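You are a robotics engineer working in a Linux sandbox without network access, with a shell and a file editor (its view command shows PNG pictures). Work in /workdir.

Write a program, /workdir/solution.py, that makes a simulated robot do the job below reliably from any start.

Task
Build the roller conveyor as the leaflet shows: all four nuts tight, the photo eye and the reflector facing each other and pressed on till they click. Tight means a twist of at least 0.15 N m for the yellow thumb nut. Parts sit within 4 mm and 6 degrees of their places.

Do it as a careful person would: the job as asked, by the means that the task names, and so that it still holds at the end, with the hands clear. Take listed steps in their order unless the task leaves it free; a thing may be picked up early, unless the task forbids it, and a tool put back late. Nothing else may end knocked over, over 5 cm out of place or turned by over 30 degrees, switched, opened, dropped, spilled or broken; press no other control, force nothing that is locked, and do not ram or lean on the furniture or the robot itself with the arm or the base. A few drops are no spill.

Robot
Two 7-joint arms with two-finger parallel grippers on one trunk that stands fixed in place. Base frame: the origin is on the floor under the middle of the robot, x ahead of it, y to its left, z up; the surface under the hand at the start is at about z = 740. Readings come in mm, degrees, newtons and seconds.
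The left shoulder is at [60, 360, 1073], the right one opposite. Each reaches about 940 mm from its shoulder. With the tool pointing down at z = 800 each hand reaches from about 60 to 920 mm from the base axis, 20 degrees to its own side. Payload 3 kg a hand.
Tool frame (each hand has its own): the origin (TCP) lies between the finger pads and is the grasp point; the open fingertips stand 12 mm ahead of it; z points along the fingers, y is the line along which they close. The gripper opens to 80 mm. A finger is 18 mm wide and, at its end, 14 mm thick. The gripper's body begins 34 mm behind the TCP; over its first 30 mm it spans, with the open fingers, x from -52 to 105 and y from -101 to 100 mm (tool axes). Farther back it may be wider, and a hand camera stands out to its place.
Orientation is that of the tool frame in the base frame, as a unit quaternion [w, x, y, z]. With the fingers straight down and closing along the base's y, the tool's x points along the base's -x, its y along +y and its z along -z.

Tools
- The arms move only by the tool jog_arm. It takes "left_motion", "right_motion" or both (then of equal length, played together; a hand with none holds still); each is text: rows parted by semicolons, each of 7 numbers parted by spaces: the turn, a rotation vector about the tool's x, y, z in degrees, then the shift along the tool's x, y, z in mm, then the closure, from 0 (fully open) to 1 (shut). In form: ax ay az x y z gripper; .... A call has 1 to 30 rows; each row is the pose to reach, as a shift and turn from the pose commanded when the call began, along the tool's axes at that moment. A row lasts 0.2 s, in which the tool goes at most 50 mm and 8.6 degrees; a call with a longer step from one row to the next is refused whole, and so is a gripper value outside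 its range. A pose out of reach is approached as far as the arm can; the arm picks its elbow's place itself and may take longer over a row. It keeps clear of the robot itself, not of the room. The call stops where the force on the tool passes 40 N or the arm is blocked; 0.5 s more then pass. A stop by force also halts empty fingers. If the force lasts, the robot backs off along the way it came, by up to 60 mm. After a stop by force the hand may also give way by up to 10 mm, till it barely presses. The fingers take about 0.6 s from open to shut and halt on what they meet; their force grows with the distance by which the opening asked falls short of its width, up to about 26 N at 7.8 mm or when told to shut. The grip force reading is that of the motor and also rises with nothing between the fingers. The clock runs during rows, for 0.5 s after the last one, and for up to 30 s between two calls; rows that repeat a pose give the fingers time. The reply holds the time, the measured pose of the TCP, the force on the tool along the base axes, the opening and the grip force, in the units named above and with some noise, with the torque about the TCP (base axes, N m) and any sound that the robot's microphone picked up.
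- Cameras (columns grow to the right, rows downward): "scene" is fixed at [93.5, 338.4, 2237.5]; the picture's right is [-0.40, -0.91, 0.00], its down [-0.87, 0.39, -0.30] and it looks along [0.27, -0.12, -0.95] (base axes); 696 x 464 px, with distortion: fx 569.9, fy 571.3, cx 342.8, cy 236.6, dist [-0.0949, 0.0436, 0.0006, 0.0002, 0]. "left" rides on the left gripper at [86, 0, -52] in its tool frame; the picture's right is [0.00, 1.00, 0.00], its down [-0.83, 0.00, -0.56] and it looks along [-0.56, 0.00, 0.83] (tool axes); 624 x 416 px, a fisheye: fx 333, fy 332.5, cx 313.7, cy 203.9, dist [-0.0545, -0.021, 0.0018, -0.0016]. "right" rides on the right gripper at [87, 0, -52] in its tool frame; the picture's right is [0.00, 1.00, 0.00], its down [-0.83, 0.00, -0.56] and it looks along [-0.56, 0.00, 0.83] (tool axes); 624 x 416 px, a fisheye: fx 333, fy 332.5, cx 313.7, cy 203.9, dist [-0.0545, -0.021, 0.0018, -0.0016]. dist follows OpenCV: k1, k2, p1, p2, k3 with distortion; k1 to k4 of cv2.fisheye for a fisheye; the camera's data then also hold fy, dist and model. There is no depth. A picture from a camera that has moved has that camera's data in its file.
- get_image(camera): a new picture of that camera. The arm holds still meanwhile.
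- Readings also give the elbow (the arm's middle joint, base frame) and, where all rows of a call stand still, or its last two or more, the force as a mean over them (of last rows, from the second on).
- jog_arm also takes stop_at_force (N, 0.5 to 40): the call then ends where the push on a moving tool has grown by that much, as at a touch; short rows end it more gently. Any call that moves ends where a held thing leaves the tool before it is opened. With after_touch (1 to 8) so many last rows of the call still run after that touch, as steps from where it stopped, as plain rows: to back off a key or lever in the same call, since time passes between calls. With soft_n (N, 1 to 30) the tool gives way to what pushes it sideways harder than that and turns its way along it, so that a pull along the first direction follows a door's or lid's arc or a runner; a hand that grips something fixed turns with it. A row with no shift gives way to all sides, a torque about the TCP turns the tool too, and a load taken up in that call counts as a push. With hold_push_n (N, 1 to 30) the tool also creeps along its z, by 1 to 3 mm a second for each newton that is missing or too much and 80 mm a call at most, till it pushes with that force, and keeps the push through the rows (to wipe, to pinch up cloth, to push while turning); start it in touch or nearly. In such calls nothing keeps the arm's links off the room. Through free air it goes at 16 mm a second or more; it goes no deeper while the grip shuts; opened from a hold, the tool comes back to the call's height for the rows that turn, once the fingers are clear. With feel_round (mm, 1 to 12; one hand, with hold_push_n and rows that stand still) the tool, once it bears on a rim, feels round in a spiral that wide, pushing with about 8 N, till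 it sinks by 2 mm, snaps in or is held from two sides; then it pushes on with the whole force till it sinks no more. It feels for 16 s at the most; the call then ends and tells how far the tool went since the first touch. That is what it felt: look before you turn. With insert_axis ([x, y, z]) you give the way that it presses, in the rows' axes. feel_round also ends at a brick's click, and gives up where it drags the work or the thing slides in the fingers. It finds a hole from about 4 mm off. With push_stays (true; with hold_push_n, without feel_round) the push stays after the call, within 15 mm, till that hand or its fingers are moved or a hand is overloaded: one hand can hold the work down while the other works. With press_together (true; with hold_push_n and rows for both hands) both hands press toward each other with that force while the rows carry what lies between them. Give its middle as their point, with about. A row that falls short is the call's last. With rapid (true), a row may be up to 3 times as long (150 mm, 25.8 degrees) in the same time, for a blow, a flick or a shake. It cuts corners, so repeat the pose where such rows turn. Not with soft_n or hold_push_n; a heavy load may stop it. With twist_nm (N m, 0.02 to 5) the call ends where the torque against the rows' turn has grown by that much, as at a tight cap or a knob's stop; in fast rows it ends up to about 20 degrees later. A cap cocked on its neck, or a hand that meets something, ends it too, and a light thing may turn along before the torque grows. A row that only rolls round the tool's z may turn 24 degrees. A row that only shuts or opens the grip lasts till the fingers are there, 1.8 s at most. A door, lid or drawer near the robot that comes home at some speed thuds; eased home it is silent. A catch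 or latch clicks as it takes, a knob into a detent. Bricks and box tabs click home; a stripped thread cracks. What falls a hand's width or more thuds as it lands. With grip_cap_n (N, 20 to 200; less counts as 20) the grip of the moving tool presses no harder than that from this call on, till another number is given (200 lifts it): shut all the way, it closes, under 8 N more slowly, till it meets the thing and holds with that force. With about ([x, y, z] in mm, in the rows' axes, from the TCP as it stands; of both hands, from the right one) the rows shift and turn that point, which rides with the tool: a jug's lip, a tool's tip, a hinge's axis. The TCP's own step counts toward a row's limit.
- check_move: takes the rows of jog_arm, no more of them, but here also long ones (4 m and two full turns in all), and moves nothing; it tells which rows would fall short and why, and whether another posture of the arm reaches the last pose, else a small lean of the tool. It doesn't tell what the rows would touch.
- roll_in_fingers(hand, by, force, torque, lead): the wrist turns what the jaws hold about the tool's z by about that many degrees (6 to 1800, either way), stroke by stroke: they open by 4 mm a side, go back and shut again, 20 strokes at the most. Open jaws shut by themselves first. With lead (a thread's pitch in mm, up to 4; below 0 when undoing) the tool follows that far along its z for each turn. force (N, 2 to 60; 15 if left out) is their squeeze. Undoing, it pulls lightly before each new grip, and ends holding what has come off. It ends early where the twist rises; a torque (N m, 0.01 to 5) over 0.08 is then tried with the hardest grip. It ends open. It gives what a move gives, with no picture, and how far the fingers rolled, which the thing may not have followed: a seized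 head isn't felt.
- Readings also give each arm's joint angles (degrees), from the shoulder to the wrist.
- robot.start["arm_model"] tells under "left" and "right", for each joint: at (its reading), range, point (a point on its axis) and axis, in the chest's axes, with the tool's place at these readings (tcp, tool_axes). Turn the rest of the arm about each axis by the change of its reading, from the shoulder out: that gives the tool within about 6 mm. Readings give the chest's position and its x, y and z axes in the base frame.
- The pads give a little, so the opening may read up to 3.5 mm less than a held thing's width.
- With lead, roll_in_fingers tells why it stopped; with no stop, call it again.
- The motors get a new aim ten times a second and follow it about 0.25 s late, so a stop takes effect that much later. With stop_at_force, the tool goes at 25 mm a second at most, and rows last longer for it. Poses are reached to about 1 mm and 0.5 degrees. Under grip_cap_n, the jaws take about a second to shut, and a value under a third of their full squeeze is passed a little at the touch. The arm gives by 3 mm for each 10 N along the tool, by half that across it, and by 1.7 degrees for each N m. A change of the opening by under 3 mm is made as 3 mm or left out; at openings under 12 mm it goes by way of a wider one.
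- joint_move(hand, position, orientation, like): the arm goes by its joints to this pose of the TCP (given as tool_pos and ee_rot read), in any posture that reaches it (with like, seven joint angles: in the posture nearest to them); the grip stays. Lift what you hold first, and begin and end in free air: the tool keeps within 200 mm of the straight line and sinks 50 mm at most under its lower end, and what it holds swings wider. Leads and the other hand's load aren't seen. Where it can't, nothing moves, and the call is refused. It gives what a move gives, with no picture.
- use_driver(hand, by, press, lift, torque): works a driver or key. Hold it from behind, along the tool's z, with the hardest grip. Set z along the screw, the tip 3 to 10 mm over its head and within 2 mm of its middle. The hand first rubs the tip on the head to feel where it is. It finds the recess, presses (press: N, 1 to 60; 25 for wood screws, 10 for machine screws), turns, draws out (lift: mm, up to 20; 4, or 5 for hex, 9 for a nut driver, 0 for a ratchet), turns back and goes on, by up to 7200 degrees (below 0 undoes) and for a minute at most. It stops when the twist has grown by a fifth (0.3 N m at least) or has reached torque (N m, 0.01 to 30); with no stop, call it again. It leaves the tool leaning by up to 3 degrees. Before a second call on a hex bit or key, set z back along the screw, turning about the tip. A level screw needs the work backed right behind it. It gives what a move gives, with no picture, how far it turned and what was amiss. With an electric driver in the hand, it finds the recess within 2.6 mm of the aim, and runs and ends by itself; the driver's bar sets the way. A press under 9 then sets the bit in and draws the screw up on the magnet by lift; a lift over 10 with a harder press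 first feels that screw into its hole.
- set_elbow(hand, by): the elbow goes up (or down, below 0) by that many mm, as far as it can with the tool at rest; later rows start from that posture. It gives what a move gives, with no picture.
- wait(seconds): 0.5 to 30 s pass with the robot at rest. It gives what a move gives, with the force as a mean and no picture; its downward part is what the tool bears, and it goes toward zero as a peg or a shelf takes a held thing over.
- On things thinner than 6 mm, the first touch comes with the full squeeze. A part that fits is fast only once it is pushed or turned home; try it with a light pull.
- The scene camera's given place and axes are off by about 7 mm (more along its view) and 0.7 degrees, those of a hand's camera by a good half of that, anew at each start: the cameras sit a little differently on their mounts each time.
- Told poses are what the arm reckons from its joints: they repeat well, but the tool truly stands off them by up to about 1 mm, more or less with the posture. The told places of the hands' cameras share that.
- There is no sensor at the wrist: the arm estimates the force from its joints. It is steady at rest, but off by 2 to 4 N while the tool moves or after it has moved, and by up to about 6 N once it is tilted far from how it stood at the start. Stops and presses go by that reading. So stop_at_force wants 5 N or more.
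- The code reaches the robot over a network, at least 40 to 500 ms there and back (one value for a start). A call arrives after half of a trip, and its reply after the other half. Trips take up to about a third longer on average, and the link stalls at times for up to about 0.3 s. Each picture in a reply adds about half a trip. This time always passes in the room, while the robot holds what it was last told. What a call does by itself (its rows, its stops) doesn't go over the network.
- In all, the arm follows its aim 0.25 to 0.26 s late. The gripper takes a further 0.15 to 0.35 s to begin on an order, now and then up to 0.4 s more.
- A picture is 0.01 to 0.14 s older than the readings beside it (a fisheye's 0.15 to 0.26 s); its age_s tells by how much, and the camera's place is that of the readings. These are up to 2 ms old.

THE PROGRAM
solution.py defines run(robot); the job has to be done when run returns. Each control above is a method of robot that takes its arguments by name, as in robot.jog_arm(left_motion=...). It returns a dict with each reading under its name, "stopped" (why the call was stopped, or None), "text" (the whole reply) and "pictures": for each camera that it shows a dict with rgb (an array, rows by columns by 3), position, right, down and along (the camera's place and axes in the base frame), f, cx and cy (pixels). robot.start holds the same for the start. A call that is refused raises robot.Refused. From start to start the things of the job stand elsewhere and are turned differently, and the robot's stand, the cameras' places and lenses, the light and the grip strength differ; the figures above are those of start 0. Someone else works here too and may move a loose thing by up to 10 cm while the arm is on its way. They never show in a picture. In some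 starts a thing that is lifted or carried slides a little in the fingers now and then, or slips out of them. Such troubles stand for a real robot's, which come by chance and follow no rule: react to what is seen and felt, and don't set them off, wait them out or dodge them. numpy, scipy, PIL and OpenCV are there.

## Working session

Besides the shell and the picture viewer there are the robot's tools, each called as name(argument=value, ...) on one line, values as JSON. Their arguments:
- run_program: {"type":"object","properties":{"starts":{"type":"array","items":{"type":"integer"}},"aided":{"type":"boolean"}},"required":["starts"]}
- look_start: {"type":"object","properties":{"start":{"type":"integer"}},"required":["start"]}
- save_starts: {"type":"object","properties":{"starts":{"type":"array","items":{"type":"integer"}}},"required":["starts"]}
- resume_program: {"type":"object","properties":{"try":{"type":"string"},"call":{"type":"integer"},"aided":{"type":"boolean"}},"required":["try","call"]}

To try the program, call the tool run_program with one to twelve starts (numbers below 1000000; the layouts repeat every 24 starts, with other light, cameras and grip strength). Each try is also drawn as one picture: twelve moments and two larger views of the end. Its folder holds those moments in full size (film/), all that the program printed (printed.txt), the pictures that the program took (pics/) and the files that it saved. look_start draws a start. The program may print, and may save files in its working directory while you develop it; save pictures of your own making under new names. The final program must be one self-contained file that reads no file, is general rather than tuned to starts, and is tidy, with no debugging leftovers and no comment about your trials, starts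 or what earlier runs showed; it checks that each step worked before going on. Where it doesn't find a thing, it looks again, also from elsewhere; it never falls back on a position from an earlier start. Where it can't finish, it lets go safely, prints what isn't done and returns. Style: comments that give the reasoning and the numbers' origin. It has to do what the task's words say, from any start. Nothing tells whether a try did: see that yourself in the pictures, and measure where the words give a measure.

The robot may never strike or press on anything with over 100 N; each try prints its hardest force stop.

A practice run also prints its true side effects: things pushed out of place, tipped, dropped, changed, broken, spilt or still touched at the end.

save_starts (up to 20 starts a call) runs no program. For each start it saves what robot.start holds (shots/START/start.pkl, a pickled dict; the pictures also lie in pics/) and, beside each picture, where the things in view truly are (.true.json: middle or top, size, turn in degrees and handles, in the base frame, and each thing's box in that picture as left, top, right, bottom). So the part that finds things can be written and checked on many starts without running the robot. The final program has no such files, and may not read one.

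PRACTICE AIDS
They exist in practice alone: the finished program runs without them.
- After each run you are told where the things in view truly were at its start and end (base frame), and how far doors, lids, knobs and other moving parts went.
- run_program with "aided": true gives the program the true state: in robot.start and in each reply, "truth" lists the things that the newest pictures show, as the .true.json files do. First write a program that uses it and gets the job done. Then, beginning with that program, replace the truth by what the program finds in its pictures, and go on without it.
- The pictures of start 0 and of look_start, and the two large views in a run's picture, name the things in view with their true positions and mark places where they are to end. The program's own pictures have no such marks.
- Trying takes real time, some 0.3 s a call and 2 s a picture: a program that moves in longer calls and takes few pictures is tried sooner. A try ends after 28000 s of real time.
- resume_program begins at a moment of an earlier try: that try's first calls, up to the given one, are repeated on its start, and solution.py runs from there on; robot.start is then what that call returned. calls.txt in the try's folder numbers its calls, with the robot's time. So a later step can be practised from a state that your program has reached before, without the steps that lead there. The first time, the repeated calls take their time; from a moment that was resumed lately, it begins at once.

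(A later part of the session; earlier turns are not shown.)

```bash
cd /workdir && cat src/45_shapes.py src/50_parts.py
```

```text
class Prism:
    """A convex piece of a part: its face planes, and sample points on its edges and faces."""

    def __init__(self, outline, low, high, colour, T=np.eye(4)):
        a = np.c_[outline, np.zeros(len(outline))]
        b = np.roll(a, -1, 0)
        side = np.cross(b - a, Z) / norm(b - a)[:, None]
        edges, faces = [], []           # (point, tangent, one face's normal, the other's), (point, normal)

        def steps(length, spacing):
            n = max(int(length / spacing), 1)
            return (np.arange(n) + 0.5) / n

        marks = np.diff(np.r_[0, np.cumsum(norm(b - a))] // 3)      # about one edge point in 3 mm all round
        for i, n in enumerate(side):
            length = norm(b[i] - a[i])
            if high - low > 1:
                edges += [(a[i] + Z * (low + s * (high - low)), Z, side[i - 1], n) for s in steps(high - low, 3)]
                if length > 5 or (i % 3 == 0 and len(a) > 8):
                    faces += [(a[i] + t * (b[i] - a[i]) + Z * (low + s * (high - low)), n)
                              for s in steps(high - low, 5) for t in steps(length, 5)]
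            for z, cap in ((low, -Z), (high, Z)) if marks[i] or high - low < 1 else ():
                edges += [(a[i] + t * (b[i] - a[i]) + z * Z, (b[i] - a[i]) / length, n, cap) for t in steps(length, 3)]
        corner, span = a.min(0), a.max(0) - a.min(0)
        for p in (corner + span * (s, t, 0) for s in steps(span[0], 4) for t in steps(span[1], 4)):
            if (((p - a) * side).sum(1) < -1).all():
                faces += [(p + low * Z, -Z), (p + high * Z, Z)]
        self.edges, self.faces = np.array(edges) @ T[:3, :3].T, np.array(faces).reshape(-1, 2, 3) @ T[:3, :3].T
        self.edges[:, 0] += T[:3, 3]
        self.faces[:, 0] += T[:3, 3]
        self.normals = np.vstack([side, -Z, Z]) @ T[:3, :3].T
        self.offsets = np.r_[(side * a).sum(1), -low, high] + self.normals @ T[:3, 3]
        self.colour = colour
        middle, half = T @ pose(corner + span / 2 + Z * (low + high) / 2), (span + Z * (high - low)) / 2
        # Two crossed boxes cover a thick drum more closely than one.
        cuts = [(1, 0.71, 1), (0.71, 1, 1)] if len(a) > 8 and half[0] > 9 and half[2] > 2 else [(1, 1, 1)]
        self.boxes = Boxes((middle, half * cut) for cut in cuts if half.min() > 0.5)

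    def hides(self, eye, points):
        room, rate = self.offsets - 0.02 - self.normals @ eye, (points - eye) @ self.normals.T + 1e-9
        t = room / rate
        enter, leave = np.where(rate < 0, t, 0).max(1), np.where(rate > 0, t, 9).min(1)
        return (enter < leave) & (enter < 0.999)


def block(xs, ys, zs, colour, bevel=0.0):
    corners = np.array([(xs[0], ys[0]), (xs[1], ys[0]), (xs[1], ys[1]), (xs[0], ys[1])], float)
    if bevel:
        corners = [c + bevel * unit(corners[(i + d) % 4] - c) for i, c in enumerate(corners) for d in (-1, 1)]
    return Prism(corners, *zs, colour)


def drum(radius, axis, span, colour, at=(0, 0, 0)):
    angle = np.arange(30) * np.pi / 15
    R = np.eye(3) if axis is Z else rot(Y, 90)
    return Prism(radius * np.c_[np.cos(angle), np.sin(angle)], *span, colour, pose(at, R))


class Shape:
    """A part's form as prisms. Those thinner than a millimetre are marks on it, such as the mouth of a hole."""

    def __init__(self, *pieces):
        self.pieces = pieces
        self.boxes = sum((p.boxes for p in pieces), Boxes())
        self.edges = np.vstack([p.edges for p in pieces])
        self.faces = np.vstack([p.faces for p in pieces])
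        self.edge_colour = np.concatenate([np.full(len(p.edges), p.colour) for p in pieces])
        self.face_colour = np.concatenate([np.full(len(p.faces), p.colour) for p in pieces])

    def open_to(self, view, T, points, screens):
        eye = apply(inv(T), view.eye)
        seen = view.sees(apply(T, points) + 0.8 * unit(view.eye - T[:3, 3]), screens)
        for piece in self.pieces:
            seen &= ~piece.hides(eye, points)
        return seen

    def outline(self, view, T, screens):
        """The edge points that show: place, outward direction in the picture, and the colour inside the rim."""
        p, tangent, one, other = self.edges.transpose(1, 0, 2)
        toward = unit(apply(inv(T), view.eye) - p)
        a, b = (one * toward).sum(1), (other * toward).sum(1)
        rim = (a > 0) != (b > 0)
        crease = (np.minimum(a, b) > 0.25) & ((one * other).sum(1) < 0.5)
        keep = np.flatnonzero(rim | crease)
        keep = keep[self.open_to(view, T, p[keep], screens)]
        uv = view.project(apply(T, p[keep]))
        along = unit(view.project(apply(T, p[keep] + 0.1 * tangent[keep])) - uv)
        normal = along[:, ::-1] * (1, -1)
        outward = view.project(apply(T, p[keep] + 0.1 * (one + other)[keep])) - uv
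        normal *= np.sign((normal * outward).sum(1) + 1e-12)[:, None]
        return p[keep], normal, self.edge_colour[keep] * rim[keep]

    def exposure(self, view, T, screens):
        """The share of the part's near side that the picture shows."""
        p, n = self.faces.transpose(1, 0, 2)
        facing = p[(unit(apply(inv(T), view.eye) - p) * n).sum(1) > 0.3]
        return self.open_to(view, T, facing, screens).mean()

    def likeness(self, views, T, screens=None, alone=False, shaded=False):
        """How well the part's colours show where it would be (0 to 1).

        alone: and not all round it too. shaded: under the hand, where white may look grey and grey black."""
        found, colours = [np.zeros(0)], [np.zeros(0, int)]
        for view in views:
            p, n = self.faces.transpose(1, 0, 2)
            keep = np.flatnonzero(((unit(apply(inv(T), view.eye) - p) * n).sum(1) > 0.3) & (self.face_colour != ANY))
            keep = keep[self.open_to(view, T, p[keep], screens)]
            for colour in set(self.face_colour[keep]):
                mine = p[keep[self.face_colour[keep] == colour]]
                sought = PLAIN if shaded and colour in (GREY, WHITE) else colour
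                found.append(view.shows(sought, view.project(apply(T, mine))[None])[0])
                colours.append(np.full(len(mine), colour))
            if alone:
                p, normal, colour = self.outline(view, T, screens)
                main = self.pieces[0].colour
                beyond = view.project(apply(T, p)) + normal * 3 * view.focal / norm(view.eye - T[:3, 3])
                if (colour == main).any():
                    found.append(1 - view.shows(main, beyond[None, colour == main])[0])
                    colours.append(np.full(len(found[-1]), ANY))
        found, colours = np.concatenate(found), np.concatenate(colours)
        if not len(found):
            return 0.0
        # Small patches of another colour, like the lens, tell a part's ends apart, so they count for more.
        weight = 1 / np.sqrt(np.bincount(colours)[colours] + 5)
        return float(found @ weight / weight.sum())


def fit(shape, T, views, doubt, axes=np.eye(3), screens=None, trust=0.0):
    """Moves a shape from the pose T till its edges lie on those of the pictures.

    doubt is how far T may be off along and about `axes` (mm, degrees; 0 holds it fixed). Returns the
    pose and how well it shows there (0 to 1), by the share of edge points that found an edge and by
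    the colours. Shade and glare change colours, so the more trust that it is there, the less they count."""
    doubt = np.array(doubt, float)
    free = np.flatnonzero(doubt)
    centre = pose(T[:3, 3], axes)
    dice = np.random.default_rng(0)

    def posed(x):
        change = np.zeros(6)
        change[free] = x * doubt[free]
        return centre @ nudge(change) @ inv(centre) @ T

    x, share = np.zeros(len(free)), 0.0
    for width in (1.0, 0.3, 0.0, 0.0):
        traces = [(view, *shape.outline(view, posed(x), screens)) for view in views]
        traces = [t for t in traces if len(t[1]) > 3]
        if sum(len(t[1]) for t in traces) < 12:
            return T, 0.0
        here, near = posed(x), [posed(x + 0.01 * e) for e in np.eye(len(x))]
        slopes = np.vstack([np.stack([((view.project(apply(N, p)) - view.project(apply(here, p))) * normal).sum(1)
                                      for N in near], 1) for view, p, normal, _ in traces]) / 0.01
        reach = int(np.clip(2.5 * width * np.percentile(norm(slopes), 90), 4, 60))
        strength, evidence = (np.vstack(e) for e in zip(*(
            across_edges(view, view.project(apply(here, p)), normal, colour, reach) for view, p, normal, colour in traces)))
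        rows = np.arange(len(slopes))
        if width:
            # A random search that narrows round its best guesses is not caught by a stray edge nearby.
            step, spread = np.zeros(len(x)), np.full(len(x), width)
            for _ in range(5):
                blur = max(0.25 * np.median(norm(slopes * spread)), 0.6)
                profile = ndimage.gaussian_filter1d(evidence, 2 * blur, axis=1) * np.sqrt(1 + blur * blur)
                tries = step + spread * dice.standard_normal((500, len(x)))
                at = np.clip(np.rint(2 * (tries @ slopes.T + reach)).astype(int), 0, 4 * reach)
                score = profile[rows, at].mean(1) - 0.004 * ((x + tries) ** 2).sum(1)
                best = tries[np.argsort(-score)[:20]]
                step, spread = best[:6].mean(0), 0.3 * spread + 0.8 * best.std(0)
        else:
            offsets = np.arange(-2 * reach, 2 * reach + 1) / 2
            peak = np.clip((strength * np.exp(-offsets ** 2 / 8)).argmax(1), 3, len(offsets) - 4)
            hill = strength[rows[:, None], peak[:, None] + np.arange(-3, 4)]
            hill = np.maximum(hill - 0.5 * hill.max(1, keepdims=True), 1e-6)
            miss = offsets[peak] + hill @ np.arange(-3, 4) / 2 / hill.sum(1)
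            sure, step = np.clip(evidence[rows, peak], 0, 1), np.zeros(len(x))
            for _ in range(6):
                # Neighbouring points err together, so each counts as if it were good to only 2 pixels.
                weight = sure / (1 + ((miss - slopes @ step) / 0.6) ** 2) / 4
                stiffness = slopes.T @ (weight[:, None] * slopes) + np.eye(len(x))
                step = np.linalg.solve(stiffness, slopes.T @ (weight * miss) - x)
            found = (np.abs(miss - slopes @ step) < 1.2) & (sure > 0.2)
            # A long part that has slid along x still fits on its sides, so its ends have to show by themselves.
            ends = (slopes[:, 0] / np.abs(slopes[:, 0]).max()) ** 2
            share = np.clip(2 * (found @ ends + 1.5) / (ends.sum() + 1.5) - 0.2 if trust else 1, 0, found.mean())
        x = x + step
    return posed(x), np.sqrt(share * (trust + (1 - trust) * shape.likeness(views, posed(x), screens, shaded=trust > 0)))


def across_edges(view, uv, normal, colours, reach):
    """On lines across the edge points, in half pixels: the picture's slope, and the evidence for this edge."""
    lines = uv[:, None] + np.arange(-2 * reach - 3, 2 * reach + 4)[:, None] / 2 * normal[:, None]
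    rgb = view.sample(view.smooth, lines)
    strength = norm(rgb[:, 4:-2] - rgb[:, 2:-4])
    evidence = strength / (strength + 0.05 * (norm(rgb[:, 3:-3]) + 60))
    for colour in set(colours) - {ANY}:
        mine = colours == colour
        tint = view.shows(colour, lines[mine])
        evidence[mine] = 0.7 * evidence[mine] + 0.6 * (tint[:, :-6] - tint[:, 6:])
    return strength, evidence * view.inside(lines[:, 3:-3])
UPRIGHT = np.eye(3)


class Kind:
    """A sort of part.

    rests: the turns in which it can lie; twins: the turns that leave it looking the same;
    bulk: the half sizes of its body without pins or tabs; grips: (the hand's pose in the part's
    frame, the width between the pads, a cost, whether the part can be mounted in this grip);
    rise: how far over its seat it is clear of the frame; push: the force that seats it."""

    def __init__(self, name, count, colour, shape, rests, twins=(UPRIGHT,), bulk=(), grips=(), rise=0.0, push=0.0):
        self.name, self.count, self.colour, self.shape, self.rests = name, count, colour, shape, rests
        self.twins = np.array([pose(R=R) for R in twins])
        self.bulk, self.rise, self.push = np.array(bulk, float), rise, push
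        self.grips, self.widths, self.costs, self.mounts = (np.array([grip[i] for grip in grips]) for i in range(4))
        self.corners = np.vstack([apply(B, half * CORNERS) for B, half in shape.boxes.items])

    def lying(self, R, x=0.0, y=0.0, level=BENCH):
        return pose((x, y, level - (self.corners @ R[2]).min()), R)


PITCHES = (0, -15, 15, -30, 30, -45, 45)
END_FOR_END = (UPRIGHT, rot(Z, 180))


def side_grips(off_middle, heights, width):
    """For a long part that has fallen on its side. They leave room beside them for the other hand."""
    return [(pose(R=rot(X, -90) @ R) @ pose((off_middle, 0, z), hand_down()), width, z / 6, False)
            for z in heights for R in END_FOR_END]


def roller(name, count, colour):
    ends = [drum(radius, X, sorted((s * a, s * b)), tint)
            for s in (-1, 1) for radius, a, b, tint in ((10.4, 40, 43, BLACK), (3, 43, 56.5, ANY))]
    # With the TCP 5 mm over the axle the fingers just pass between two rollers in their slots.
    grips = [(pose((x, 0, z), hand_down(0, pitch)), 22, (x / 35) ** 2 + (z - 5) / 4, True)
             for x in (0, -14, 14, -28, 28) for z in (5, 7) for pitch in PITCHES]
    return Kind(name, count, colour, Shape(drum(11, X, (-40, 40), colour), *ends), [UPRIGHT],
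                [rot(X, roll) @ R for roll in (0, -8, 8, -15, 15) for R in END_FOR_END], (43, 11, 11), grips, 17, 6)


def sensor(name, colour, shape, face, thickness):
    """The sensors lie on their sides and stand on the posts, so the hand takes them at a slant."""
    def around(centre, R, width, cost, mounts):
        return [(pose(centre, R @ rot(Y, pitch)) @ pose((0, 0, -9)), width, cost, mounts) for pitch in range(0, 360, 15)]

    grips = []
    for R in END_FOR_END:
        for z, cost in ((4.5, 0), (9, 0.4), (12, 1)):
            grips += around((face, 0, z), R @ rot(Z, 90), thickness, cost, True)
            grips += around((0, 0, z), R, 24, cost, True)
    for R in (rot(X, 90), rot(X, -90)):
        grips += around((0, 0, 0), R, 42, 0.5, False)
    rests = [rot(Y, 90) @ rot(Z, turn) for turn in (90, -90, 0, 180)] + [UPRIGHT, rot(X, 180)]
    return Kind(name, 1, colour, shape, rests, bulk=(12 + 2 * face, 12, 21), grips=grips, rise=15, push=15)


# The parts as measured in close pictures. Long ones lie along their x; the two sensors stand along
# their z and look along their x.
BLUE_ROLLER, GREY_ROLLER = roller("blue roller", 2, BLUE), roller("grey roller", 6, GREY)
RAIL = Kind(
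    "guide rail", 2, WHITE,
    Shape(block((-148, 148), (-7, 7), (-8, 8), WHITE),
          *(drum(3.7, Z, (z - 0.1, z + 0.1), ANY, (x, 0, 0)) for x in (-114, 114) for z in (-8, 8))),
    [UPRIGHT, rot(X, 90)], END_FOR_END, (148, 7, 8),
    # Held off its middle toward the camera, the rail shows its near hole in the picture.
    [(pose((x, 0, 9), hand_down(0, pitch)), 14, ((x + 30) / 35) ** 2, x < 0 and abs(pitch) < 20)
     for x in (-38, -54, -70, 0) for pitch in PITCHES] + side_grips(40, (8, 12), 16), 28, 8)
NUT = Kind(
    "thumb nut", 4, YELLOW,
    Shape(drum(11.9, Z, (-3, 8), YELLOW), drum(8, Z, (-7.9, -3), ANY), drum(8, Z, (-8, -7.9), PLAIN),
          *(drum(3.1, Z, (z, z + 0.1), ANY) for z in (-8.1, 8))),
    [UPRIGHT, rot(X, 180), rot(Y, 90)], [rot(Z, yaw) for yaw in range(0, 360, 10)], (12.3, 12.3, 8),
    [(pose((0, 0, z), hand_down(0, pitch)), 24.6, (z - 7) / 4, pitch == 0 and z < 10)
     for z in (7, 9.5, 13) for pitch in PITCHES + (-8, 8, -22, 22)]
    # These four turn it by a quarter: from its back onto its rim, and from there onto its foot.
    + [(pose((-5 * np.sign(pitch), 0, z), hand_down(0, pitch)), 24.6, 1.5, False)
       for z, pitch in ((9.5, 45), (9.5, -45), (-9, 135), (-9, -135))], 13, 5)
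STOP = Kind(
    "end stop", 1, RED,
    Shape(block((-45, 45), (-10, 10), (-23.7, 23.7), RED),
          *(block(xs, (-4, 4), (-12.9, 3.4), RED) for xs in ((-58, -45), (45, 58)))),
    [UPRIGHT, rot(X, 90), rot(X, 180)], END_FOR_END, (45, 10, 23.7),
    [(pose((x, 0, 17), hand_down(0, pitch)), 20, (x / 20) ** 2, abs(x) < 20 and abs(pitch) < 20)
     for x in (0, -16, 16, -32, 32) for pitch in PITCHES] + side_grips(33, (6, 11, 15.5), 47.4), 18, 15)
EYE = sensor("photo eye", BLACK, Shape(
    block((-11.8, 11.8), (-11.6, 11.6), (-20.8, 20), BLACK, 1.2), drum(9, X, (11.8, 16), RED, (0, 0, 7))), 2.1, 27.8)
REFLECTOR = sensor("reflector", ORANGE, Shape(
    block((-11.8, 11.8), (-11.6, 11.6), (-20.8, -11), ORANGE, 1.2),
    block((-6.6, 6.8), (-11.6, 11.6), (-11, 20), ORANGE, 0.8),
    block((6.8, 7.1), (-10, 10), (-7.5, 19), GREY)), 0.2, 13.7)
TRAY = Kind("tray", 2, WOOD, Shape(block((-90, 90), (-39, 39), (-4, 4), WOOD)), [UPRIGHT])
TRAY_PEGS = Boxes(box((-80, 80), ys, (4, 9)) for ys in ((-37, -25), (25, 37)))
ROLLERS, SENSORS = (BLUE_ROLLER, GREY_ROLLER), (REFLECTOR, EYE)
PARTS = (RAIL, STOP, REFLECTOR, NUT, BLUE_ROLLER, GREY_ROLLER, EYE)


class Thing:
    def __init__(self, kind, T):
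        self.kind, self.T = kind, T
        self.misses = 0         # failed tries to take it; each asks for more room at the next
        self.sought = False     # whether it has been looked for since it was lost

    def boxes(self):
        return (self.kind.shape.boxes + (TRAY_PEGS if self.kind is TRAY else Boxes())).moved(self.T)


def all_boxes(things):
    return sum((thing.boxes() for thing in things), Boxes())


def leaflet_steps(blue_slots, reflector_side):
    """Steps 2 to 7 of the leaflet: for each sort of part its seats in the frame, in working order."""
    # Each grey roller goes next to one that is in, so that few have to pass between two neighbours.
    grey_slots = sorted(set(range(8)) - set(blue_slots), key=lambda i: min(abs(i - j) for j in blue_slots))
    middle = np.mean(STUD_Y)

    def post(side):
        return [pose((side * POST_X, POST_Y, POST_SEAT + 21), rot(Z, 90 + 90 * side))]

    return [(BLUE_ROLLER, [pose((0, SLOT_Y[i], AXLE)) for i in blue_slots]),
            (GREY_ROLLER, [pose((0, SLOT_Y[i], AXLE)) for i in grey_slots]),
            (RAIL, [pose((x, middle, BAR_TOP + 8), rot(Z, 90)) for x in (BAR_X, -BAR_X)]),
            (NUT, [pose((x, y, BAR_TOP + 24)) for x in (BAR_X, -BAR_X) for y in STUD_Y]),
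            (STOP, [pose((0, STOP_Y, STOP_SEAT + 23.7))]),
            (REFLECTOR, post(reflector_side)), (EYE, post(-reflector_side))]
```

```bash
cd /workdir && cat src/60_planner.py src/65_pilot.py
```

```text
PARK = {"left": pose((380, 420, 1100), hand_down(0, -10)), "right": pose((380, -370, 1100), hand_down(0, -10))}
GROUND = Boxes([box((-2000, 2000), (-2000, 2000), (BENCH - 200, BENCH))])
COLUMNS = Boxes(box((-100, 150), (y - 90, y + 90), (BENCH, 1160)) for y in (-360, 360))      # under the shoulders
FINGER_PLAY = 6.0       # the least by which the fingers open wider than a part that they come down on


class Site:
    """What is known of the bench and the things on it."""

    def __init__(self):
        self.plate = self.bench = self.steps = None
        self.loose, self.mounted = [], []
        # Until they are found, the frame counts as a layer all over the bench and the leaflet as its far part.
        self.frame = Boxes([box((0, 1200), (-900, 900), (BENCH, 860))])
        self.tall = Boxes([box((780, 1200), (-900, 900), (BENCH, 1005))])
        self.walls = Boxes()
        self.lost = []          # things that have gone from their places
        self.doubts = []        # spots round which things may not lie as they are noted

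    def things(self, *but):
        return self.frame + self.tall + all_boxes(t for t in self.loose + self.mounted if t not in but)

    def obstacles(self, *but):
        return self.things(*but) + self.walls + COLUMNS

    def around(self, arm, below=15):
        """What an arm's links may meet: the tall things, and the other arm where it waits, with some room below."""
        other = PARK["right" if arm.side == "left" else "left"]
        return self.tall + self.walls + Boxes([box((-330, 115), (-110, 110), (-below, 330))]).moved(pose(other[:3, 3]))

    def inset(self, points):
        """How far points lie within the bench's edges."""
        T, half = self.bench
        return (half - np.abs(apply(inv(T), points)))[..., :2].min(-1)

    def strike_off(self, thing):
        self.loose.remove(thing)
        self.lost.append(thing)
        thing.sought = False

    def note(self, thing):
        """Adds a find. If one of its kind has gone, this is taken to be that one, with its failures."""
        lost = [other for other in self.lost if other.kind is thing.kind]
        if lost:
            former = min(lost, key=lambda other: apart(other.T, thing.T)[0])
            self.lost.remove(former)
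            thing.misses = former.misses
        self.loose.append(thing)

    def has_room(self, kind, T):
        """Whether a thing can have its middle there: on the bench, and not within another thing."""
        others = all_boxes(t for t in self.loose + self.mounted if (t.kind is TRAY) == (kind is TRAY))
        return self.inset(T[:3, 3]) > 0 and (others + self.tall).gap(T[:3, 3]) > 4

    def empty_seats(self):
        """In working order: the sort of part, its seat, and all the seats of that step."""
        return [(kind, seat, seats) for kind, seats in self.steps for seat in seats if not self.occupant(seat)]

    def occupant(self, seat):
        return next((thing for thing in self.mounted if apart(thing.T, self.plate @ seat)[0] < 1), None)

    def missing(self):
        return {kind: kind.count - sum(t.kind is kind for t in self.loose + self.mounted) for kind in PARTS + (TRAY,)}


Carry = namedtuple("Carry", "cost thing arm width take target")     # take: the hand's pose; target: the part's
Handover = namedtuple("Handover", "cost thing arm width take hands")
Push = namedtuple("Push", "cost thing arm start stroke")


class Planner:
    """Chooses grips and pushes. Everything stands on the bench, so a free pose is free from above too."""

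    def __init__(self, site, arms):
        self.site, self.arms = site, arms
        self.dice = np.random.default_rng(0)

    def effort(self, arm, poses):
        """A cost for the arm's posture at each pose; infinite where it doesn't reach or has no room."""
        costs = np.full(len(poses), np.inf)
        wrist = poses[:, :3, 3] - 207 * poses[:, :3, 2] - arm.kin.shoulder
        # With the elbow folded the wrist stays 315 mm from the shoulder, and it has to pass there as it rises.
        near = np.flatnonzero((norm(wrist) < 830) & (norm(np.maximum(wrist, (-1e3, -1e3, 0))) > 315))
        if len(near):
            q, reached = arm.kin.solve(poses[near])
            # An arm that worked under the other one could not rise from there.
            costs[near] = np.where(reached & (arm.kin.gap(q, self.site.around(arm, 360)) > 10), arm.kin.strain(q), np.inf)
        return costs

    def holds(self, kind, T, obstacles, usable=True, least=1.5, seated=False):
        """For each arm and each of the kind's grips: the cost of holding a part at the pose T, and the hand's pose."""
        H = T @ kind.twins[:, None] @ kind.grips
        cost = np.where((lean(H) < 62) & usable, kind.costs + (lean(H) / 45) ** 2, np.inf)
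        own = kind.shape.boxes.moved(T) + GROUND
        for width in set(kind.widths):
            mine = np.isfinite(cost) & (kind.widths == width)
            # The seats leave little room by design, but there the hand's place is known best.
            hand = hand_boxes(width + (2 if seated else FINGER_PLAY))
            room = hand.clearance(H[mine], obstacles, 8.0)
            free = room > (0.5 if seated else least)
            free[free] = hand.clearance(H[mine][free], own, 2.0) > (0.5 if seated else 1.4)
            cost[mine] += np.where(free, (0.5 if seated else 3) * (1 - room / 8) ** 2, np.inf)
        some, grips, result = np.isfinite(cost), np.arange(len(kind.grips)), {}
        for arm in self.arms:
            total = cost.copy()
            total[some] += self.effort(arm, H[some])
            result[arm] = total.min(0), H[total.argmin(0), grips]
        return result

    def seat_holds(self, kind, seat):
        return self.holds(kind, self.site.plate @ seat, self.site.obstacles(), kind.mounts, seated=True)

    def bench_holds(self, kind, R, usable=True):
        """Like seat_holds, for setting a part down in the turn R somewhere on the open bench."""
        H = kind.lying(R) @ kind.twins[:, None] @ kind.grips
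        clear = np.any([hand_boxes(30).clearance(poses, GROUND, 2.0) > 1.4 for poses in H], 0) & usable
        return {arm: (np.where(clear, kind.costs + 5, np.inf), H[0]) for arm in self.arms}

    def takes(self, thing, T, obstacles):
        return self.holds(thing.kind, T, obstacles, least=1.5 + min(thing.misses, 4))

    def link(self, thing, takes, puts):
        """The cheapest way to take a thing and put it down with one arm in one grip, or None."""
        costs = np.array([takes[arm][0] + puts[arm][0] - thing.kind.costs for arm in self.arms])
        a, k = self.choose(costs, thing)
        if not np.isfinite(costs[a, k]):
            return None
        take, put = takes[self.arms[a]][1][k], puts[self.arms[a]][1][k]
        return Carry(costs[a, k] + thing.misses, thing, self.arms[a], thing.kind.widths[k], take, put @ inv(take) @ thing.T)

    def choose(self, costs, thing):
        """The cheapest arm and way; after failures partly by chance, so that the same is not tried for ever."""
        luck = self.dice.random(costs.shape) + self.dice.random((len(costs), 1))
        return np.unravel_index((costs + max(thing.misses - 1, 0) * luck).argmin(), costs.shape)

    def worth(self, thing, T, obstacles, seat=None):
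        """The cost of taking a thing at the pose T, and of mounting it: 5 more if that needs a change of grip."""
        takes = self.takes(thing, T, obstacles)
        taking = min(costs.min() for costs, _ in takes.values())
        direct = self.link(thing, takes, seat) if seat else None
        return min(direct.cost if direct else np.inf, taking + (5 if seat else 0))

    def free_places(self, kind, obstacles, away_from=None, rests=None):
        """Spot by spot, the best first: the poses in which a part could lie there on the open bench."""
        site = self.site
        spots = sheet(pose((*site.plate[:2, 3], BENCH + 5), site.plate[:3, :3]),
                      np.arange(-300, 301, 15.0), np.arange(-510, 511, 15.0)).reshape(-1, 3)
        spots = spots[(site.inset(spots) > 45) & (away_from.boxes().gap(spots) > 150 if away_from else True)]
        room = np.minimum(obstacles.gap(spots), site.inset(spots) - 10)
        # Open ground is best, and near the frame both arms reach.
        merit = np.where(room > 32, np.minimum(room, 75) / 25 - norm(spots - site.plate[:3, 3]) / 200, -np.inf)
        yaws = range(0, 360 if kind in SENSORS or rests else 30 if kind is NUT else 180, 30)
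        rests = rests or (kind.rests[:2] + [UPRIGHT] if kind in SENSORS else kind.rests[:1])
        turns = [site.plate[:3, :3] @ rot(Z, yaw) @ rest for rest, yaw in product(rests, yaws)]
        while np.isfinite(merit).any():
            spot = spots[merit.argmax()]
            merit[norm(spots - spot) < 60] = -np.inf
            poses = np.array([kind.lying(R, *spot[:2]) for R in turns])
            free = kind.shape.boxes.clearance(poses, obstacles) > 15
            if away_from:
                free &= kind.shape.boxes.clearance(poses, away_from.boxes(), 141.0) > 140
            yield [T for T in poses[free] if site.inset(apply(T, kind.corners)).min() > 25]

    def set_aside(self, thing, seat=None, away_from=None, rests=None):
        """Carries a thing to a free spot: one from which it can be mounted, or one out of another's way."""
        kind, obstacles = thing.kind, self.site.obstacles(thing)
        takes = self.takes(thing, thing.T, obstacles)
        usable = np.isfinite(np.minimum(*(costs for costs, _ in takes.values())))
        best = None
        for tried, poses in zip(range(14 * usable.any()), self.free_places(kind, obstacles, away_from, rests)):
            if best and best.cost < 4 + tried:
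                break
            for T in poses:
                carry = self.link(thing, takes, self.holds(kind, T, obstacles, usable, 4.0))
                if not carry or (best and carry.cost > best.cost):
                    continue
                onward = self.link(thing, self.holds(kind, settled(kind, T), obstacles, least=5.0), seat) if seat else None
                if onward or not seat:
                    best = cheapest([best, carry._replace(cost=carry.cost + (onward.cost if onward else 0))])
        return best

    def turn_over(self, thing, seat):
        """A move for a thing that lies so that no single change of grip would do."""
        kind, up = thing.kind, thing.T[2, 2]
        if kind in SENSORS:     # once it stands, any post is in reach
            return self.set_aside(thing, self.bench_holds(kind, UPRIGHT, kind.mounts))
        # Low over the bench the hand can turn through 75 degrees; a nut drops through the last 15 by itself.
        if kind is NUT and up < 0.9:
            return (self.set_aside(thing, seat, rests=[rot(Y, 15)])
                    or self.set_aside(thing, self.bench_holds(kind, rot(Y, 15)), rests=[rot(Y, 105)]))
        if kind in (RAIL, STOP) and abs(up) < 0.5:
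            # No grip allows a quarter turn about its length, so it goes from hand to hand.
            return cheapest(Handover(costs[k] + cost, thing, arm, kind.widths[k], H[k], hands)
                            for arm, (costs, H) in self.takes(thing, thing.T, self.site.obstacles(thing)).items()
                            for k in np.flatnonzero(np.isfinite(costs)) for cost, hands in self.meetings(arm, kind, k))
        return None

    def meetings(self, giver, kind, k):
        """Ways to pass on a part held in its grip k: a cost, and the poses of both hands, each leaning to its side."""
        arms = sorted(self.arms, key=lambda arm: arm is not giver)
        seconds = inv(kind.grips[k]) @ (kind.twins[:, None] @ kind.grips[lean(kind.grips) < 1]).reshape(-1, 4, 4)
        seconds = seconds[hand_boxes(kind.widths[0] + 14).clearance(seconds, hand_boxes(kind.widths[k] + 12)) > 1]
        for yaw, roll, second in product((0, -20, 20), (-45, 45), seconds):
            first = pose((self.site.plate[0, 3] - 130, 0, 960), hand_down(yaw) @ rot(X, roll))
            hands = first, first @ second
            if all(lean(T) < 50 and T[1, 2] * arm.kin.shoulder[1] < 0 for arm, T in zip(arms, hands)):
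                yield sum(self.effort(arm, T[None])[0] for arm, T in zip(arms, hands)) + norm(second[:3, 3]) / 50, hands

    def resting_place(self, arm):
        """A pose on the open bench into which the arm can bring its load as it holds it now."""
        thing, obstacles = arm.load, self.site.obstacles(arm.load)
        hand = hand_boxes(arm.width + FINGER_PLAY)
        for poses in self.free_places(thing.kind, obstacles):
            targets = (np.reshape(poses, (-1, 1, 4, 4)) @ thing.kind.twins).reshape(-1, 4, 4)
            hands = targets @ inv(arm.grip)
            costs = self.effort(arm, hands) + (lean(hands) / 30) ** 2
            costs[(hand.clearance(hands, obstacles, 6.0) < 5) | (hand.clearance(hands, GROUND, 1.0) < 0.5)] = np.inf
            # After a failure some spots are passed over, as an unseen thing may lie in the best one.
            if costs.min(initial=np.inf) < 6 and self.dice.random() * (1 + thing.misses) < 1.5:
                return targets[costs.argmin()]
        return thing.T

    def pushes(self, thing, T, obstacles):
        """For each side of a part at the pose T, the pushes that are free, from the shortest to the longest."""
        kind, hand, least = thing.kind, hand_boxes(0), 1.0 + 0.5 * min(thing.misses, 3)
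        lengths = np.array([12, 24, 36, 50, 65, 80, 100, 120, 145, 170, 200.0])
        own = kind.shape.boxes.moved(T) + GROUND
        for yaw in range(0, 360, 45 if kind is NUT else 90):
            D = level_frame(T) @ pose(R=rot(Z, yaw))
            way = D[:3, 0]
            # The part may graze things on its way. A roller also slides along a tray; the others would drag that along.
            places = np.array([shifted(T, length * way) for length in np.r_[0, lengths]])
            room = kind.shape.boxes.clearance(places, obstacles, 1.0)
            free = room[1:] > min(room[0], 0) * (kind in ROLLERS) - 2.5
            free &= [self.site.inset(apply(P, kind.corners)).min() > 20 for P in places[1:]]
            if not free[0]:
                continue
            bulk = kind.bulk if kind is NUT else np.abs(D[:3, :3].T @ T[:3, :3]) @ kind.bulk
            starts, costs = pushing_poses(*bulk.round(1))
            starts = D @ starts
            good = hand.clearance(starts, obstacles, 2.6) > least
            good[good] = hand.clearance(starts[good], own, 1.1) > 1
            good[good] = hand.clearance(shifted_all(starts[good], 3 * way), own, 0.0) > -0.5
            starts, costs = starts[good], costs[good]
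            efforts = np.array([self.effort(arm, starts) for arm in self.arms])
            best = np.argsort(costs + efforts.min(0))[:40]
            starts, costs, efforts = starts[best], costs[best], efforts[:, best]
            room, side = hand.clearance(starts, obstacles, 6.0), []
            for length in lengths[:np.cumprod(free).sum()]:
                ends = shifted_all(starts, (length + 3) * way)
                room = np.minimum(room, hand.clearance(ends, obstacles, 6.0))
                efforts = np.maximum(efforts, [self.effort(arm, ends) for arm in self.arms])
                total = np.where(room > least, costs + efforts + 2 * (1 - room / 6) ** 2 + length / 80, np.inf)
                if not np.isfinite(total).any():
                    break
                a, k = self.choose(total, thing)
                side.append(Push(total[a, k] + thing.misses, thing, self.arms[a], starts[k], (length + 3) * way))
            yield side

    def free_by_pushing(self, thing, T, obstacles, seat=None, depth=1):
        """The first of at most `depth` pushes after which the thing can be gripped, or None."""
        options = []
        for side in self.pushes(thing, T, obstacles):
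            for push in side if depth == 1 else side[::-3]:
                there = shifted(T, push.stroke - 3 * unit(push.stroke))
                if depth == 1:
                    rest = self.worth(thing, there, obstacles, seat)
                else:
                    rest = (self.free_by_pushing(thing, there, obstacles, seat, depth - 1) or [np.inf])[0]
                options.append(push._replace(cost=push.cost + rest))
                if rest < 2:
                    break
        return cheapest(options)

    def next_move(self, things, seat_pose):
        """What to do next to get one of the things into the seat, and whether that move mounts it."""
        site, kind = self.site, things[0].kind
        seat = self.seat_holds(kind, seat_pose)
        direct = cheapest(self.link(t, self.takes(t, t.T, site.obstacles(t)), seat) for t in things)
        if direct and direct.cost < 7:
            return direct, True
        move = cheapest(self.set_aside(t, seat) for t in things)
        turn = not move and not direct and cheapest(self.turn_over(t, seat) for t in things)
        if turn:
            return turn, False
        if not move or move.cost > 9:
            for thing in things:
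                case = thing, thing.T, site.obstacles(thing), seat
                push = self.free_by_pushing(*case)
                if push and push.cost < self.worth(*case):      # without a gain a thing might go to and fro
                    move = cheapest([move, push])
        if direct and (not move or direct.cost < move.cost + 3):
            return direct, True
        return move, False

    def precaution(self, kind, seats):
        """A move that frees a thing which would be much harder to get once the parts of this step are in their seats."""
        site = self.site
        parts = [t for t in site.loose if t.kind is not TRAY]
        now = site.obstacles(*parts)
        later = now + all_boxes(Thing(kind, site.plate @ S) for S in seats)
        for thing in parts:
            trouble = self.trouble(thing, later)
            if trouble > 7 and trouble > self.trouble(thing, now) + 4:
                move = (self.set_aside(thing) or self.free_by_pushing(thing, thing.T, site.obstacles(thing))
                        or self.make_room([thing]))
                if move:
                    return move
        return None

    def trouble(self, thing, obstacles):
        """The cost of getting hold of a thing, after a push if need be."""
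        cost = self.worth(thing, thing.T, obstacles)
        return cost if np.isfinite(cost) else (self.free_by_pushing(thing, thing.T, obstacles) or [np.inf])[0]

    def make_room(self, things):
        """A move for things that can be neither gripped as they should be nor pushed free as they lie."""
        site = self.site
        move = cheapest(self.set_aside(thing, rests=thing.kind.rests) for thing in things)
        if move:        # any grip will do to get one into the open
            return move
        pairs = [(thing.boxes().clearance(np.eye(4)[None], other.boxes(), 200.0)[0], thing, other)
                 for thing in things for other in site.loose if other is not thing and other.kind is not TRAY]
        pairs = [pair[1:] for pair in sorted(pairs, key=lambda pair: pair[0]) if pair[0] < 130]
        for thing, other in pairs:
            move = np.isfinite(self.trouble(thing, site.obstacles(thing, other))) and self.set_aside(other, away_from=thing)
            if move:
                return move
        for thing in things:
            move = move or self.free_by_pushing(thing, thing.T, site.obstacles(thing), depth=2)
        for thing, other in pairs:
            move = move or self.set_aside(other, away_from=thing)
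        for _, other in pairs:
            if not np.isfinite(self.worth(other, other.T, site.obstacles(other))):
                move = move or self.free_by_pushing(other, other.T, site.obstacles(other))
        return move


@cache
def pushing_poses(length, width, height):
    """Poses of the shut hand 3 mm behind a box of these half sizes, to push it along x, with their costs."""
    pads = np.array(list(product(np.linspace(-9, 9, 13), np.linspace(-14, 14, 15), np.linspace(-7, 12, 20))))
    slants = (0, -10, 10, -20, 20, -30, 30, -40, 40)
    poses, costs = [], []
    for yaw, sideways, forward in product(range(0, 360, 90), slants[:7], slants):
        R = rot(X, sideways) @ rot(Y, forward) @ hand_down(yaw)
        points = pads @ R.T
        # The least depth still clears the plate behind a rail; pushed higher up than it is long, a part tips.
        for depth in (d for d in (3.3, 6.5, 9.2, 17, 32) if 2 < 2 * height - d < 2 * length):
            up = height - depth - points[:, 2].min()
            low = points[points[:, 2] + up < height]
            front = low[low[:, 0] > low[:, 0].max() - 1, 1]
            if np.ptp(front) > min(10, width):          # pushed at one point, it would turn
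                poses.append(pose((-length - 3 - low[:, 0].max(), -(front.min() + front.max()) / 2, up), R))
                costs.append((sideways / 25) ** 2 + (forward / 40) ** 2 + 4 / depth)
    return np.array(poses).reshape(-1, 4, 4), np.array(costs)


def cheapest(moves):
    return min((move for move in moves if move and np.isfinite(move.cost)), key=lambda move: move.cost, default=None)


def shifted_all(poses, d):
    return pose(d) @ poses
class Pilot:
    """Takes the hands through free air. One arm works at a time while the other waits at its side."""

    def __init__(self, site, arms):
        self.site, self.arms = site, arms

    def travel(self, arm, T):
        self.park(*(other for other in self.arms if other is not arm))
        self.fly(arm, T)

    def park(self, *arms):
        for arm in sorted(arms, key=lambda arm: abs(arm.T[1, 3])):
            if apart(arm.T, PARK[arm.side])[0] > 10:
                self.fly(arm, PARK[arm.side])

    def fly(self, arm, T):
        """Straight up, across at the lowest height that is clear, and straight down to T."""
        site = self.site
        # If need be, it leaves it to the robot to keep one arm off the other.
        for around, level, inward in product((site.around(arm), site.tall + site.walls), range(860, 1141, 40), (0, 100)):
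            up, over = raised(arm.aim, level), raised(T, level)
            # Beside a wall or the leaflet the hand first draws in, to have room for turning.
            start, end = (shifted(P, inward * unit(((480, 0, 0) - P[:3, 3]) * (1, 1, 0))) for P in (up, over))
            sides = np.array([shifted(P, share * (Q - P)[:3, 3])
                              for P, Q in ((up, start), (over, end)) for share in (0, 0.3, 0.6, 1)])
            if not self.is_clear(arm, sides, around):
                continue
            (first,), _ = arm.kin.solve(start[None], arm.q)
            last, reached = arm.kin.solve(np.array([end, over]))
            if not (reached.all() and self.hops(arm, first, last[0], around)):
                continue
            self.straight(arm, up, start)
            hops = self.hops(arm, arm.q, last[0], around)
            if hops:
                for q in hops[1:-1]:
                    arm.swing(arm.kin.poses(q[None])[0], q)
                arm.swing(end, last[0])
                return self.straight(arm, over, T)
        raise Setback(f"the {arm.side} arm has no free way")

    @staticmethod
    def straight(arm, *poses):
        for T in poses:
            if apart(arm.aim, T)[0] > 0.5:
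                arm.move(T, 150)

    def is_clear(self, arm, poses, around):
        body = arm.body()
        return (body.clearance(poses, self.site.things(arm.load), 18.0).min() > 17
                and body.clearance(poses, around + COLUMNS, 1.0).min() > 0)

    def hops(self, arm, first, last, around):
        """Postures from the first to the last between which the arm swings freely; none if it cannot."""
        # At most 60 degrees a joint keep the arm close to the path that was checked.
        count = int(np.abs((last - first) * (1, 1, 1, 1, 1, 1, 0.5)).max() / 60) + 1
        route = np.linspace(first, last, count * (2 if arm.load else 1) + 1)
        if arm.load:        # a load is best kept on the straight line, not swung out toward the bench's edge
            poses = arm.kin.poses(route)
            poses[:, :3, 3] = np.linspace(poses[0, :3, 3], poses[-1, :3, 3], len(poses))
            between, reached = arm.kin.solve(poses[1:-1], route[1:-1])
            if reached.all() and np.abs(between - route[1:-1]).max() < 30:
                route[1:-1] = between
        path = np.vstack([np.linspace(a, b, int(np.abs(b - a).max() / 3) + 2) for a, b in zip(route, route[1:])])
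        free = arm.kin.gap(path, around).min() > -10 and self.is_clear(arm, arm.kin.poses(path), around)
        return list(route) if free else []
```

```bash
cd /workdir && cat src/70_lookout.py
```

```text
class Lookout:
    """Keeps the site up to date by the hand cameras."""

    def __init__(self, site, arms, planner, pilot):
        self.site, self.arms, self.planner, self.pilot = site, arms, planner, pilot
        self.dice = np.random.default_rng(0)

    def look_from(self, arm, place, yaw, pitch):
        """A picture with the hand at this place, or as much nearer to its shoulder as its reach asks."""
        back = unit((arm.kin.shoulder - place) * (1, 1, 0))
        poses = np.array([pose(place + d * back, hand_down(yaw, pitch)) for d in range(0, 161, 20)])
        self.pilot.travel(arm, poses[np.argmax(self.planner.effort(arm, poses) < 4)])
        return arm.look()

    def look_at(self, point, earlier=(), distance=270.0, facing=Z):
        """A picture of a point from as near the direction `facing` as may be, and unlike the earlier ones."""
        site, choices = self.site, []
        turns = np.array([pose(R=hand_down(yaw, pitch) @ rot(X, side))
                          for yaw in range(-150, 181, 30) for pitch in (-27, -14, 0, 14) for side in (-16, 0, 16)])
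        sight = rot(Y, -27) @ Z             # the clear middle of the picture, between its rim and the fingers
        toward = -turns[:, :3, :3] @ sight
        cost = (np.degrees(np.arccos(np.clip(toward @ facing, -1, 1))) / 20) ** 2
        for view in earlier:
            cost += 12 * np.exp(-(norm(toward - unit(view.eye - point)) / 0.3) ** 2)
        around = point + 15 * np.array([X, -X, Y, -Y]) + 10 * Z
        screens = (site.frame + site.tall + all_boxes(site.mounted)).near(point, distance)
        cost += [10 * screens.hide(point + distance * d, around).mean() for d in toward]
        for arm in self.arms:
            poses = pose(point) @ turns @ pose(-arm.mount[:3, 3] - distance * sight)
            free = np.flatnonzero(hand_boxes(80).clearance(poses, site.obstacles(), 30.0) > 25) if not arm.load else []
            # Turning the hand and calling on the other arm take time.
            way = norm(poses[free, :3, 0] - arm.T[:3, 0]) / 3 + (apart(arm.T, PARK[arm.side])[0] < 10)
            choices += zip(cost[free] + way + self.planner.effort(arm, poses[free]), poses[free], [arm] * len(free))
        cost, T, arm = min(choices, key=lambda choice: choice[0], default=(np.inf, None, None))
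        if not np.isfinite(cost):
            return []
        self.pilot.travel(arm, T)
        if arm.width < 70:
            arm.fingers(80)
        return [arm.look()]

    def take_bearings(self):
        """Finds the frame, the bench and the leaflet, sets the cameras right, and reads the leaflet."""
        site, views = self.site, []
        self.pilot.park(*self.arms)
        site.plate = self.find_frame()
        site.tall = Boxes([box((160, 500), (-500, 500), (-PLATE_LEVEL, 255))]).moved(site.plate)
        x, y, _ = site.plate[:3, 3]
        for arm, side in zip(self.arms, (1, -1)):
            self.calibrate(arm, side)
            views += [self.look_from(arm, place, 0, pitch) for place, pitch in (
                ((x - 70, y, 970), -3), ((x + 70, y + 300 * side, 1090), -8), ((390, y + 300 * side, 1080), -25))]
        site.frame = frame_boxes().moved(site.plate)
        self.measure_bench(views)
        for place in ((0, 0), (-60, 150), (-60, -150)):
            leaflet = find_leaflet(Chart(views, site.plate, BENCH, (60, 340), (-420, 420), site.frame), views, site.frame)
            if leaflet is not None:
                break
            views.append(self.look_from(self.arms[int(place[1] < 0)], (x + place[0], y + place[1], 1050), 0, 0))
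        else:
            raise Setback("the leaflet was not found")
        site.tall = leaflet_boxes(leaflet)
        panel, tries = apply(leaflet, (-20, -135, 47)), []
        for _ in range(4):
            tries += self.look_at(panel, tries, 260, unit(Z - 0.7 * leaflet[:3, 0]))
            reading = tries and read_leaflet(tries[-1], leaflet)
            if reading:
                site.steps = leaflet_steps(*reading)
                return
        raise Setback("the leaflet could not be read")

    def find_frame(self):
        for place in ((620, 0), (480, 0), (560, 250), (560, -250)):
            plate, score = find_plate(self.look_from(self.arms[int(place[1] < 0)], (*place, 1080), 0, -18))
            if score > 0.3:
                return pose(plate[:3, 3], rot(Z, heading(plate[:3, 0])))
        raise Setback("the frame was not found")

    def calibrate(self, arm, side):
        """Sights the plate from five turns of the hand: it seems to wander by the camera's error on its mount."""
        site, views, seen = self.site, [], []
        for ahead, yaw, pitch in ((20, 0, -22), (-40, -70, 0), (-40, 0, 0), (-40, 70, 0), (-112, 0, 18),
                                  (-20, -35, -12), (-20, 35, -12), (-70, 0, 8)):
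            view = self.look_from(arm, (site.plate[0, 3] + ahead, site.plate[1, 3] + 20 * side, 945), yaw, pitch)
            plate, score = find_plate(view)
            views.append(view)
            if score > 0.3 and apart(plate, site.plate)[0] < 25:
                seen.append((view.T, plate))
            if len(seen) >= 4 and len(views) >= 5:
                break
        else:
            raise Setback(f"the {arm.side} camera does not show the plate")
        for _ in range(2):
            plate, error = fit_mount(seen)
            arm.mount = arm.mount @ error
            for view in views:
                view.T = view.T @ error
            seen = [(view.T, T) for view in views for T in [register(view, plate)[0]] if T is not None] or seen
        arm.neutral = camera_shade(views, plate)
        if arm is self.arms[0]:
            site.plate = pose((*plate[:2, 3], BENCH + PLATE_LEVEL), plate[:3, :3])
        offset = site.plate[:3, 3] - plate[:3, 3]
        arm.bias, arm.T, arm.aim = arm.bias + offset, shifted(arm.T, offset), shifted(arm.aim, offset)

    def measure_bench(self, views):
        """The blue top's outline. Walls rise behind it and on its right; on its left stands another bench."""
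        site = self.site
        chart = Chart(views, site.plate, BENCH, (-450, 560), (-760, 760), site.frame)
        blue = ndimage.binary_opening(chart.shows(BENCH_BLUE) > 0.2, iterations=3)
        (near, far), (right, left) = (axis[blue.sum(k) > 40][[0, -1]] for axis, k in ((chart.xs, 1), (chart.ys, 0)))
        middle, half = box((near, far), (right, left), (0, 0))
        site.bench = chart.frame @ middle, half
        site.walls = Boxes([box((far - 12, far + 200), (right, left), (0, 1200)),
                            box((near - 600, far), (right - 200, right + 12), (0, 1200)),
                            box((near, far), (left + 70, left + 200), (0, 250))]).moved(chart.frame)

    def take_stock(self, scatter=0):
        """Goes over the whole bench in strips, and adds the things that are not yet known.

        With a scatter (mm) the strips lie elsewhere, so that glare and cover fall on other things."""
        site, views, shift = self.site, [], self.dice.uniform(-scatter, scatter, 2)
        T, half = site.bench
        for strip, y in enumerate(np.linspace(half[1] - 125, 125 - half[1], 5)):
            for x in np.arange(110 - half[0], half[0] - 100, 215)[::(-1) ** strip]:
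                point = apply(T, (x + shift[0], y + shift[1], 10))
                while site.tall.gap(point) < 25:            # draw back into the lane before the leaflet
                    point = point - 15 * T[:3, 0]
                views += self.look_at(point)
        self.add_things(views, T[:3, 3], half)

    def add_things(self, views, middle, half, level=13):
        """Searches the pictures for the missing things, at a level over the bench and within half sizes of a middle."""
        site = self.site
        x, y, _ = apply(inv(site.plate), middle)
        screens = site.frame + site.tall + all_boxes(site.mounted)
        chart = Chart(views, site.plate, BENCH + level, (x - half[0], x + half[0]), (y - half[1], y + half[1]), screens)
        for kind in [kind for kind, count in site.missing().items() if count]:
            parts = all_boxes(t for t in site.loose if t.kind is not TRAY)
            taken = parts + all_boxes(t for t in site.mounted if t.kind is kind)
            spots = (spot for spot in likely_spots(chart, kind, taken) if site.has_room(kind, shifted(spot, -5 * Z)))
            for spot in islice(spots, 2 * site.missing()[kind] + 4):
                if site.missing()[kind]:
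                    self.admit(kind, spot, views, screens + parts if kind is TRAY else screens)

    def admit(self, kind, spot, views, screens):
        """Notes the thing that shows at a spot. A faint or slanted find has to show well in closer pictures too."""
        T, score = self.identify(kind, spot, views, screens)
        if 0.55 < score < 0.72 or score > 0.55 and self.site.lost and laid_flat(kind, T, screens) is None:
            closer = []
            for _ in range(3 if self.site.lost else 2):
                closer += self.look_at(T[:3, 3], best_views(views, T[:3, 3], screens, 1) + closer, 230)
            T, score = self.identify(kind, level_frame(T), closer, screens)
        if score > 0.7:
            self.site.note(Thing(kind, T))

    def identify(self, kind, spot, views, screens):
        """The pose that a thing of this kind has at a spot, among those in which it can lie, and its score."""
        site = self.site
        T, score = recognise(kind, spot, views, screens)
        if not site.has_room(kind, T) or kind.shape.boxes.clearance(T[None], site.frame)[0] < -6:
            score = 0.0
        if score < 0.8 and any(thing.kind is kind for thing in site.lost):
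            fallen, merit = recognise_fallen(kind, spot, views, screens)
            # It has to rest on something, or in a slot. With its freedom this fit also finds more where there is nothing.
            if abs(kind.shape.boxes.clearance(fallen[None], site.things() + GROUND)[0] + 2) < 12 and merit - 0.06 > score:
                return fallen, merit - 0.06
        return T, score

    def search(self):
        """Looks for the things that have gone: from above their last places, from round about, and on the frame."""
        site = self.site
        for thing in [thing for thing in site.lost if not thing.sought]:
            thing.sought, views = True, []
            for reach, angle in ((0, 0), (0, 0), (130, 0), (130, 90), (130, 180), (130, 270)):
                point = np.r_[thing.T[:2, 3], BENCH + 10] + rot(Z, angle) @ X * reach
                if thing in site.lost and site.inset(point) > -40:
                    views += self.look_at(point, views if not reach else ())
                    if len(views) > 1:
                        self.add_things(views, thing.T[:3, 3], (300, 300))
            if thing in site.lost and site.frame.gap(thing.T[:3, 3]) < 250:
                views = [view for y in (120, 40, -40, -120) for view in self.look_at(apply(site.plate, (0, y, BAR_TOP)))]
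                for level in (85, 55, 25) if views else ():     # on the rollers, among them, and under them
                    self.add_things(views, site.plate[:3, 3], (130, 210), level)

    def refresh(self, views, spot, reach, wanted=None):
        """Fits anew the loose things round a spot, and strikes off those that are gone or have plainly moved.

        The one that is wanted next has to fit; for the others it will do that their colours show."""
        site = self.site
        for thing in [t for t in site.loose if t.boxes().gap(spot) < reach and not any(t is arm.load for arm in self.arms)]:
            kind, screens = thing.kind, site.things(thing, *(t for t in site.loose if t.kind is TRAY))
            if kind.shape.exposure(views[-1], thing.T, screens) < 0.35:
                continue
            shows = kind.shape.likeness(views[-1:], thing.T, screens, shaded=True) > 0.5
            T, score = settle_on(kind, thing.T, views, screens, 2.0, 0.4)
            if score < 0.72 or len(views) > 1 and not shows:
                T, score = settle_on(kind, thing.T, views[-1:], screens, 6.0, 0.4)
            if score > 0.62 and apart(T, thing.T)[0] < 8:
                thing.T = T
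            elif kind is not TRAY and (score > 0.62 or not shows or thing is wanted):
                site.strike_off(thing)

    def review(self, spot):
        """Checks the things round a spot where something unforeseen has happened."""
        views = self.look_at(np.r_[spot[:2], BENCH + 10])
        if views:
            self.refresh(views, spot, 170)

    def sight_load(self, arm, view):
        """Fits the held thing, if it shows. The pads centre and square it, but between them it may slide or turn."""
        near, far = (fit(arm.load.kind.shape, view.tool @ arm.grip, [view], [slide, 0.4, slide, 0.2, turn, 0.3],
                         view.tool[:3, :3], trust=0.6) for slide, turn in ((0.8, 0.7), (4, 6)))
        T, score = far if far[1] > near[1] + 0.05 else near
        if score > 0.55:
            arm.grip = inv(view.tool) @ T
        return score > 0.55

    def sight_frame(self, view, otherwise):
        """The frame as it stands to the hand in this posture, with the arm's own error in it."""
        plate, _ = register(view, self.site.plate)
        return plate if plate is not None and apart(plate, self.site.plate)[0] < 5 else otherwise

    def sight_seat(self, thing, views):
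        """Where a part that should be in its seat truly lies, and how well it shows there."""
        kind, screens = thing.kind, self.site.things(thing)
        doubt = [2, 2, 2, 0 if kind in ROLLERS else 2, 3, 0 if kind is NUT else 3]
        return fit(kind.shape, thing.T, views, doubt, thing.T[:3, :3], screens, 0.3)

    def check_seat(self, thing, views):
        """Makes sure that a mounted part sits within the task's 4 mm and 6 degrees, less the doubt of a picture.

        If it doesn't seem so even from two more sides, it counts as loose again."""
        site = self.site
        for more in range(3):
            if more or not views:
                views = views + self.look_at(thing.T[:3, 3], views, 220)
            T, score = self.sight_seat(thing, views)
            shift, turn = apart(T, thing.T)
            if score > 0.6 and shift < 3 and turn < 4:
                return
        site.mounted.remove(thing)
        site.loose.append(thing)
        thing.T = T
        if score < 0.6:
            site.strike_off(thing)
        raise Setback(f"the {thing.kind.name} does not sit in its place")
```

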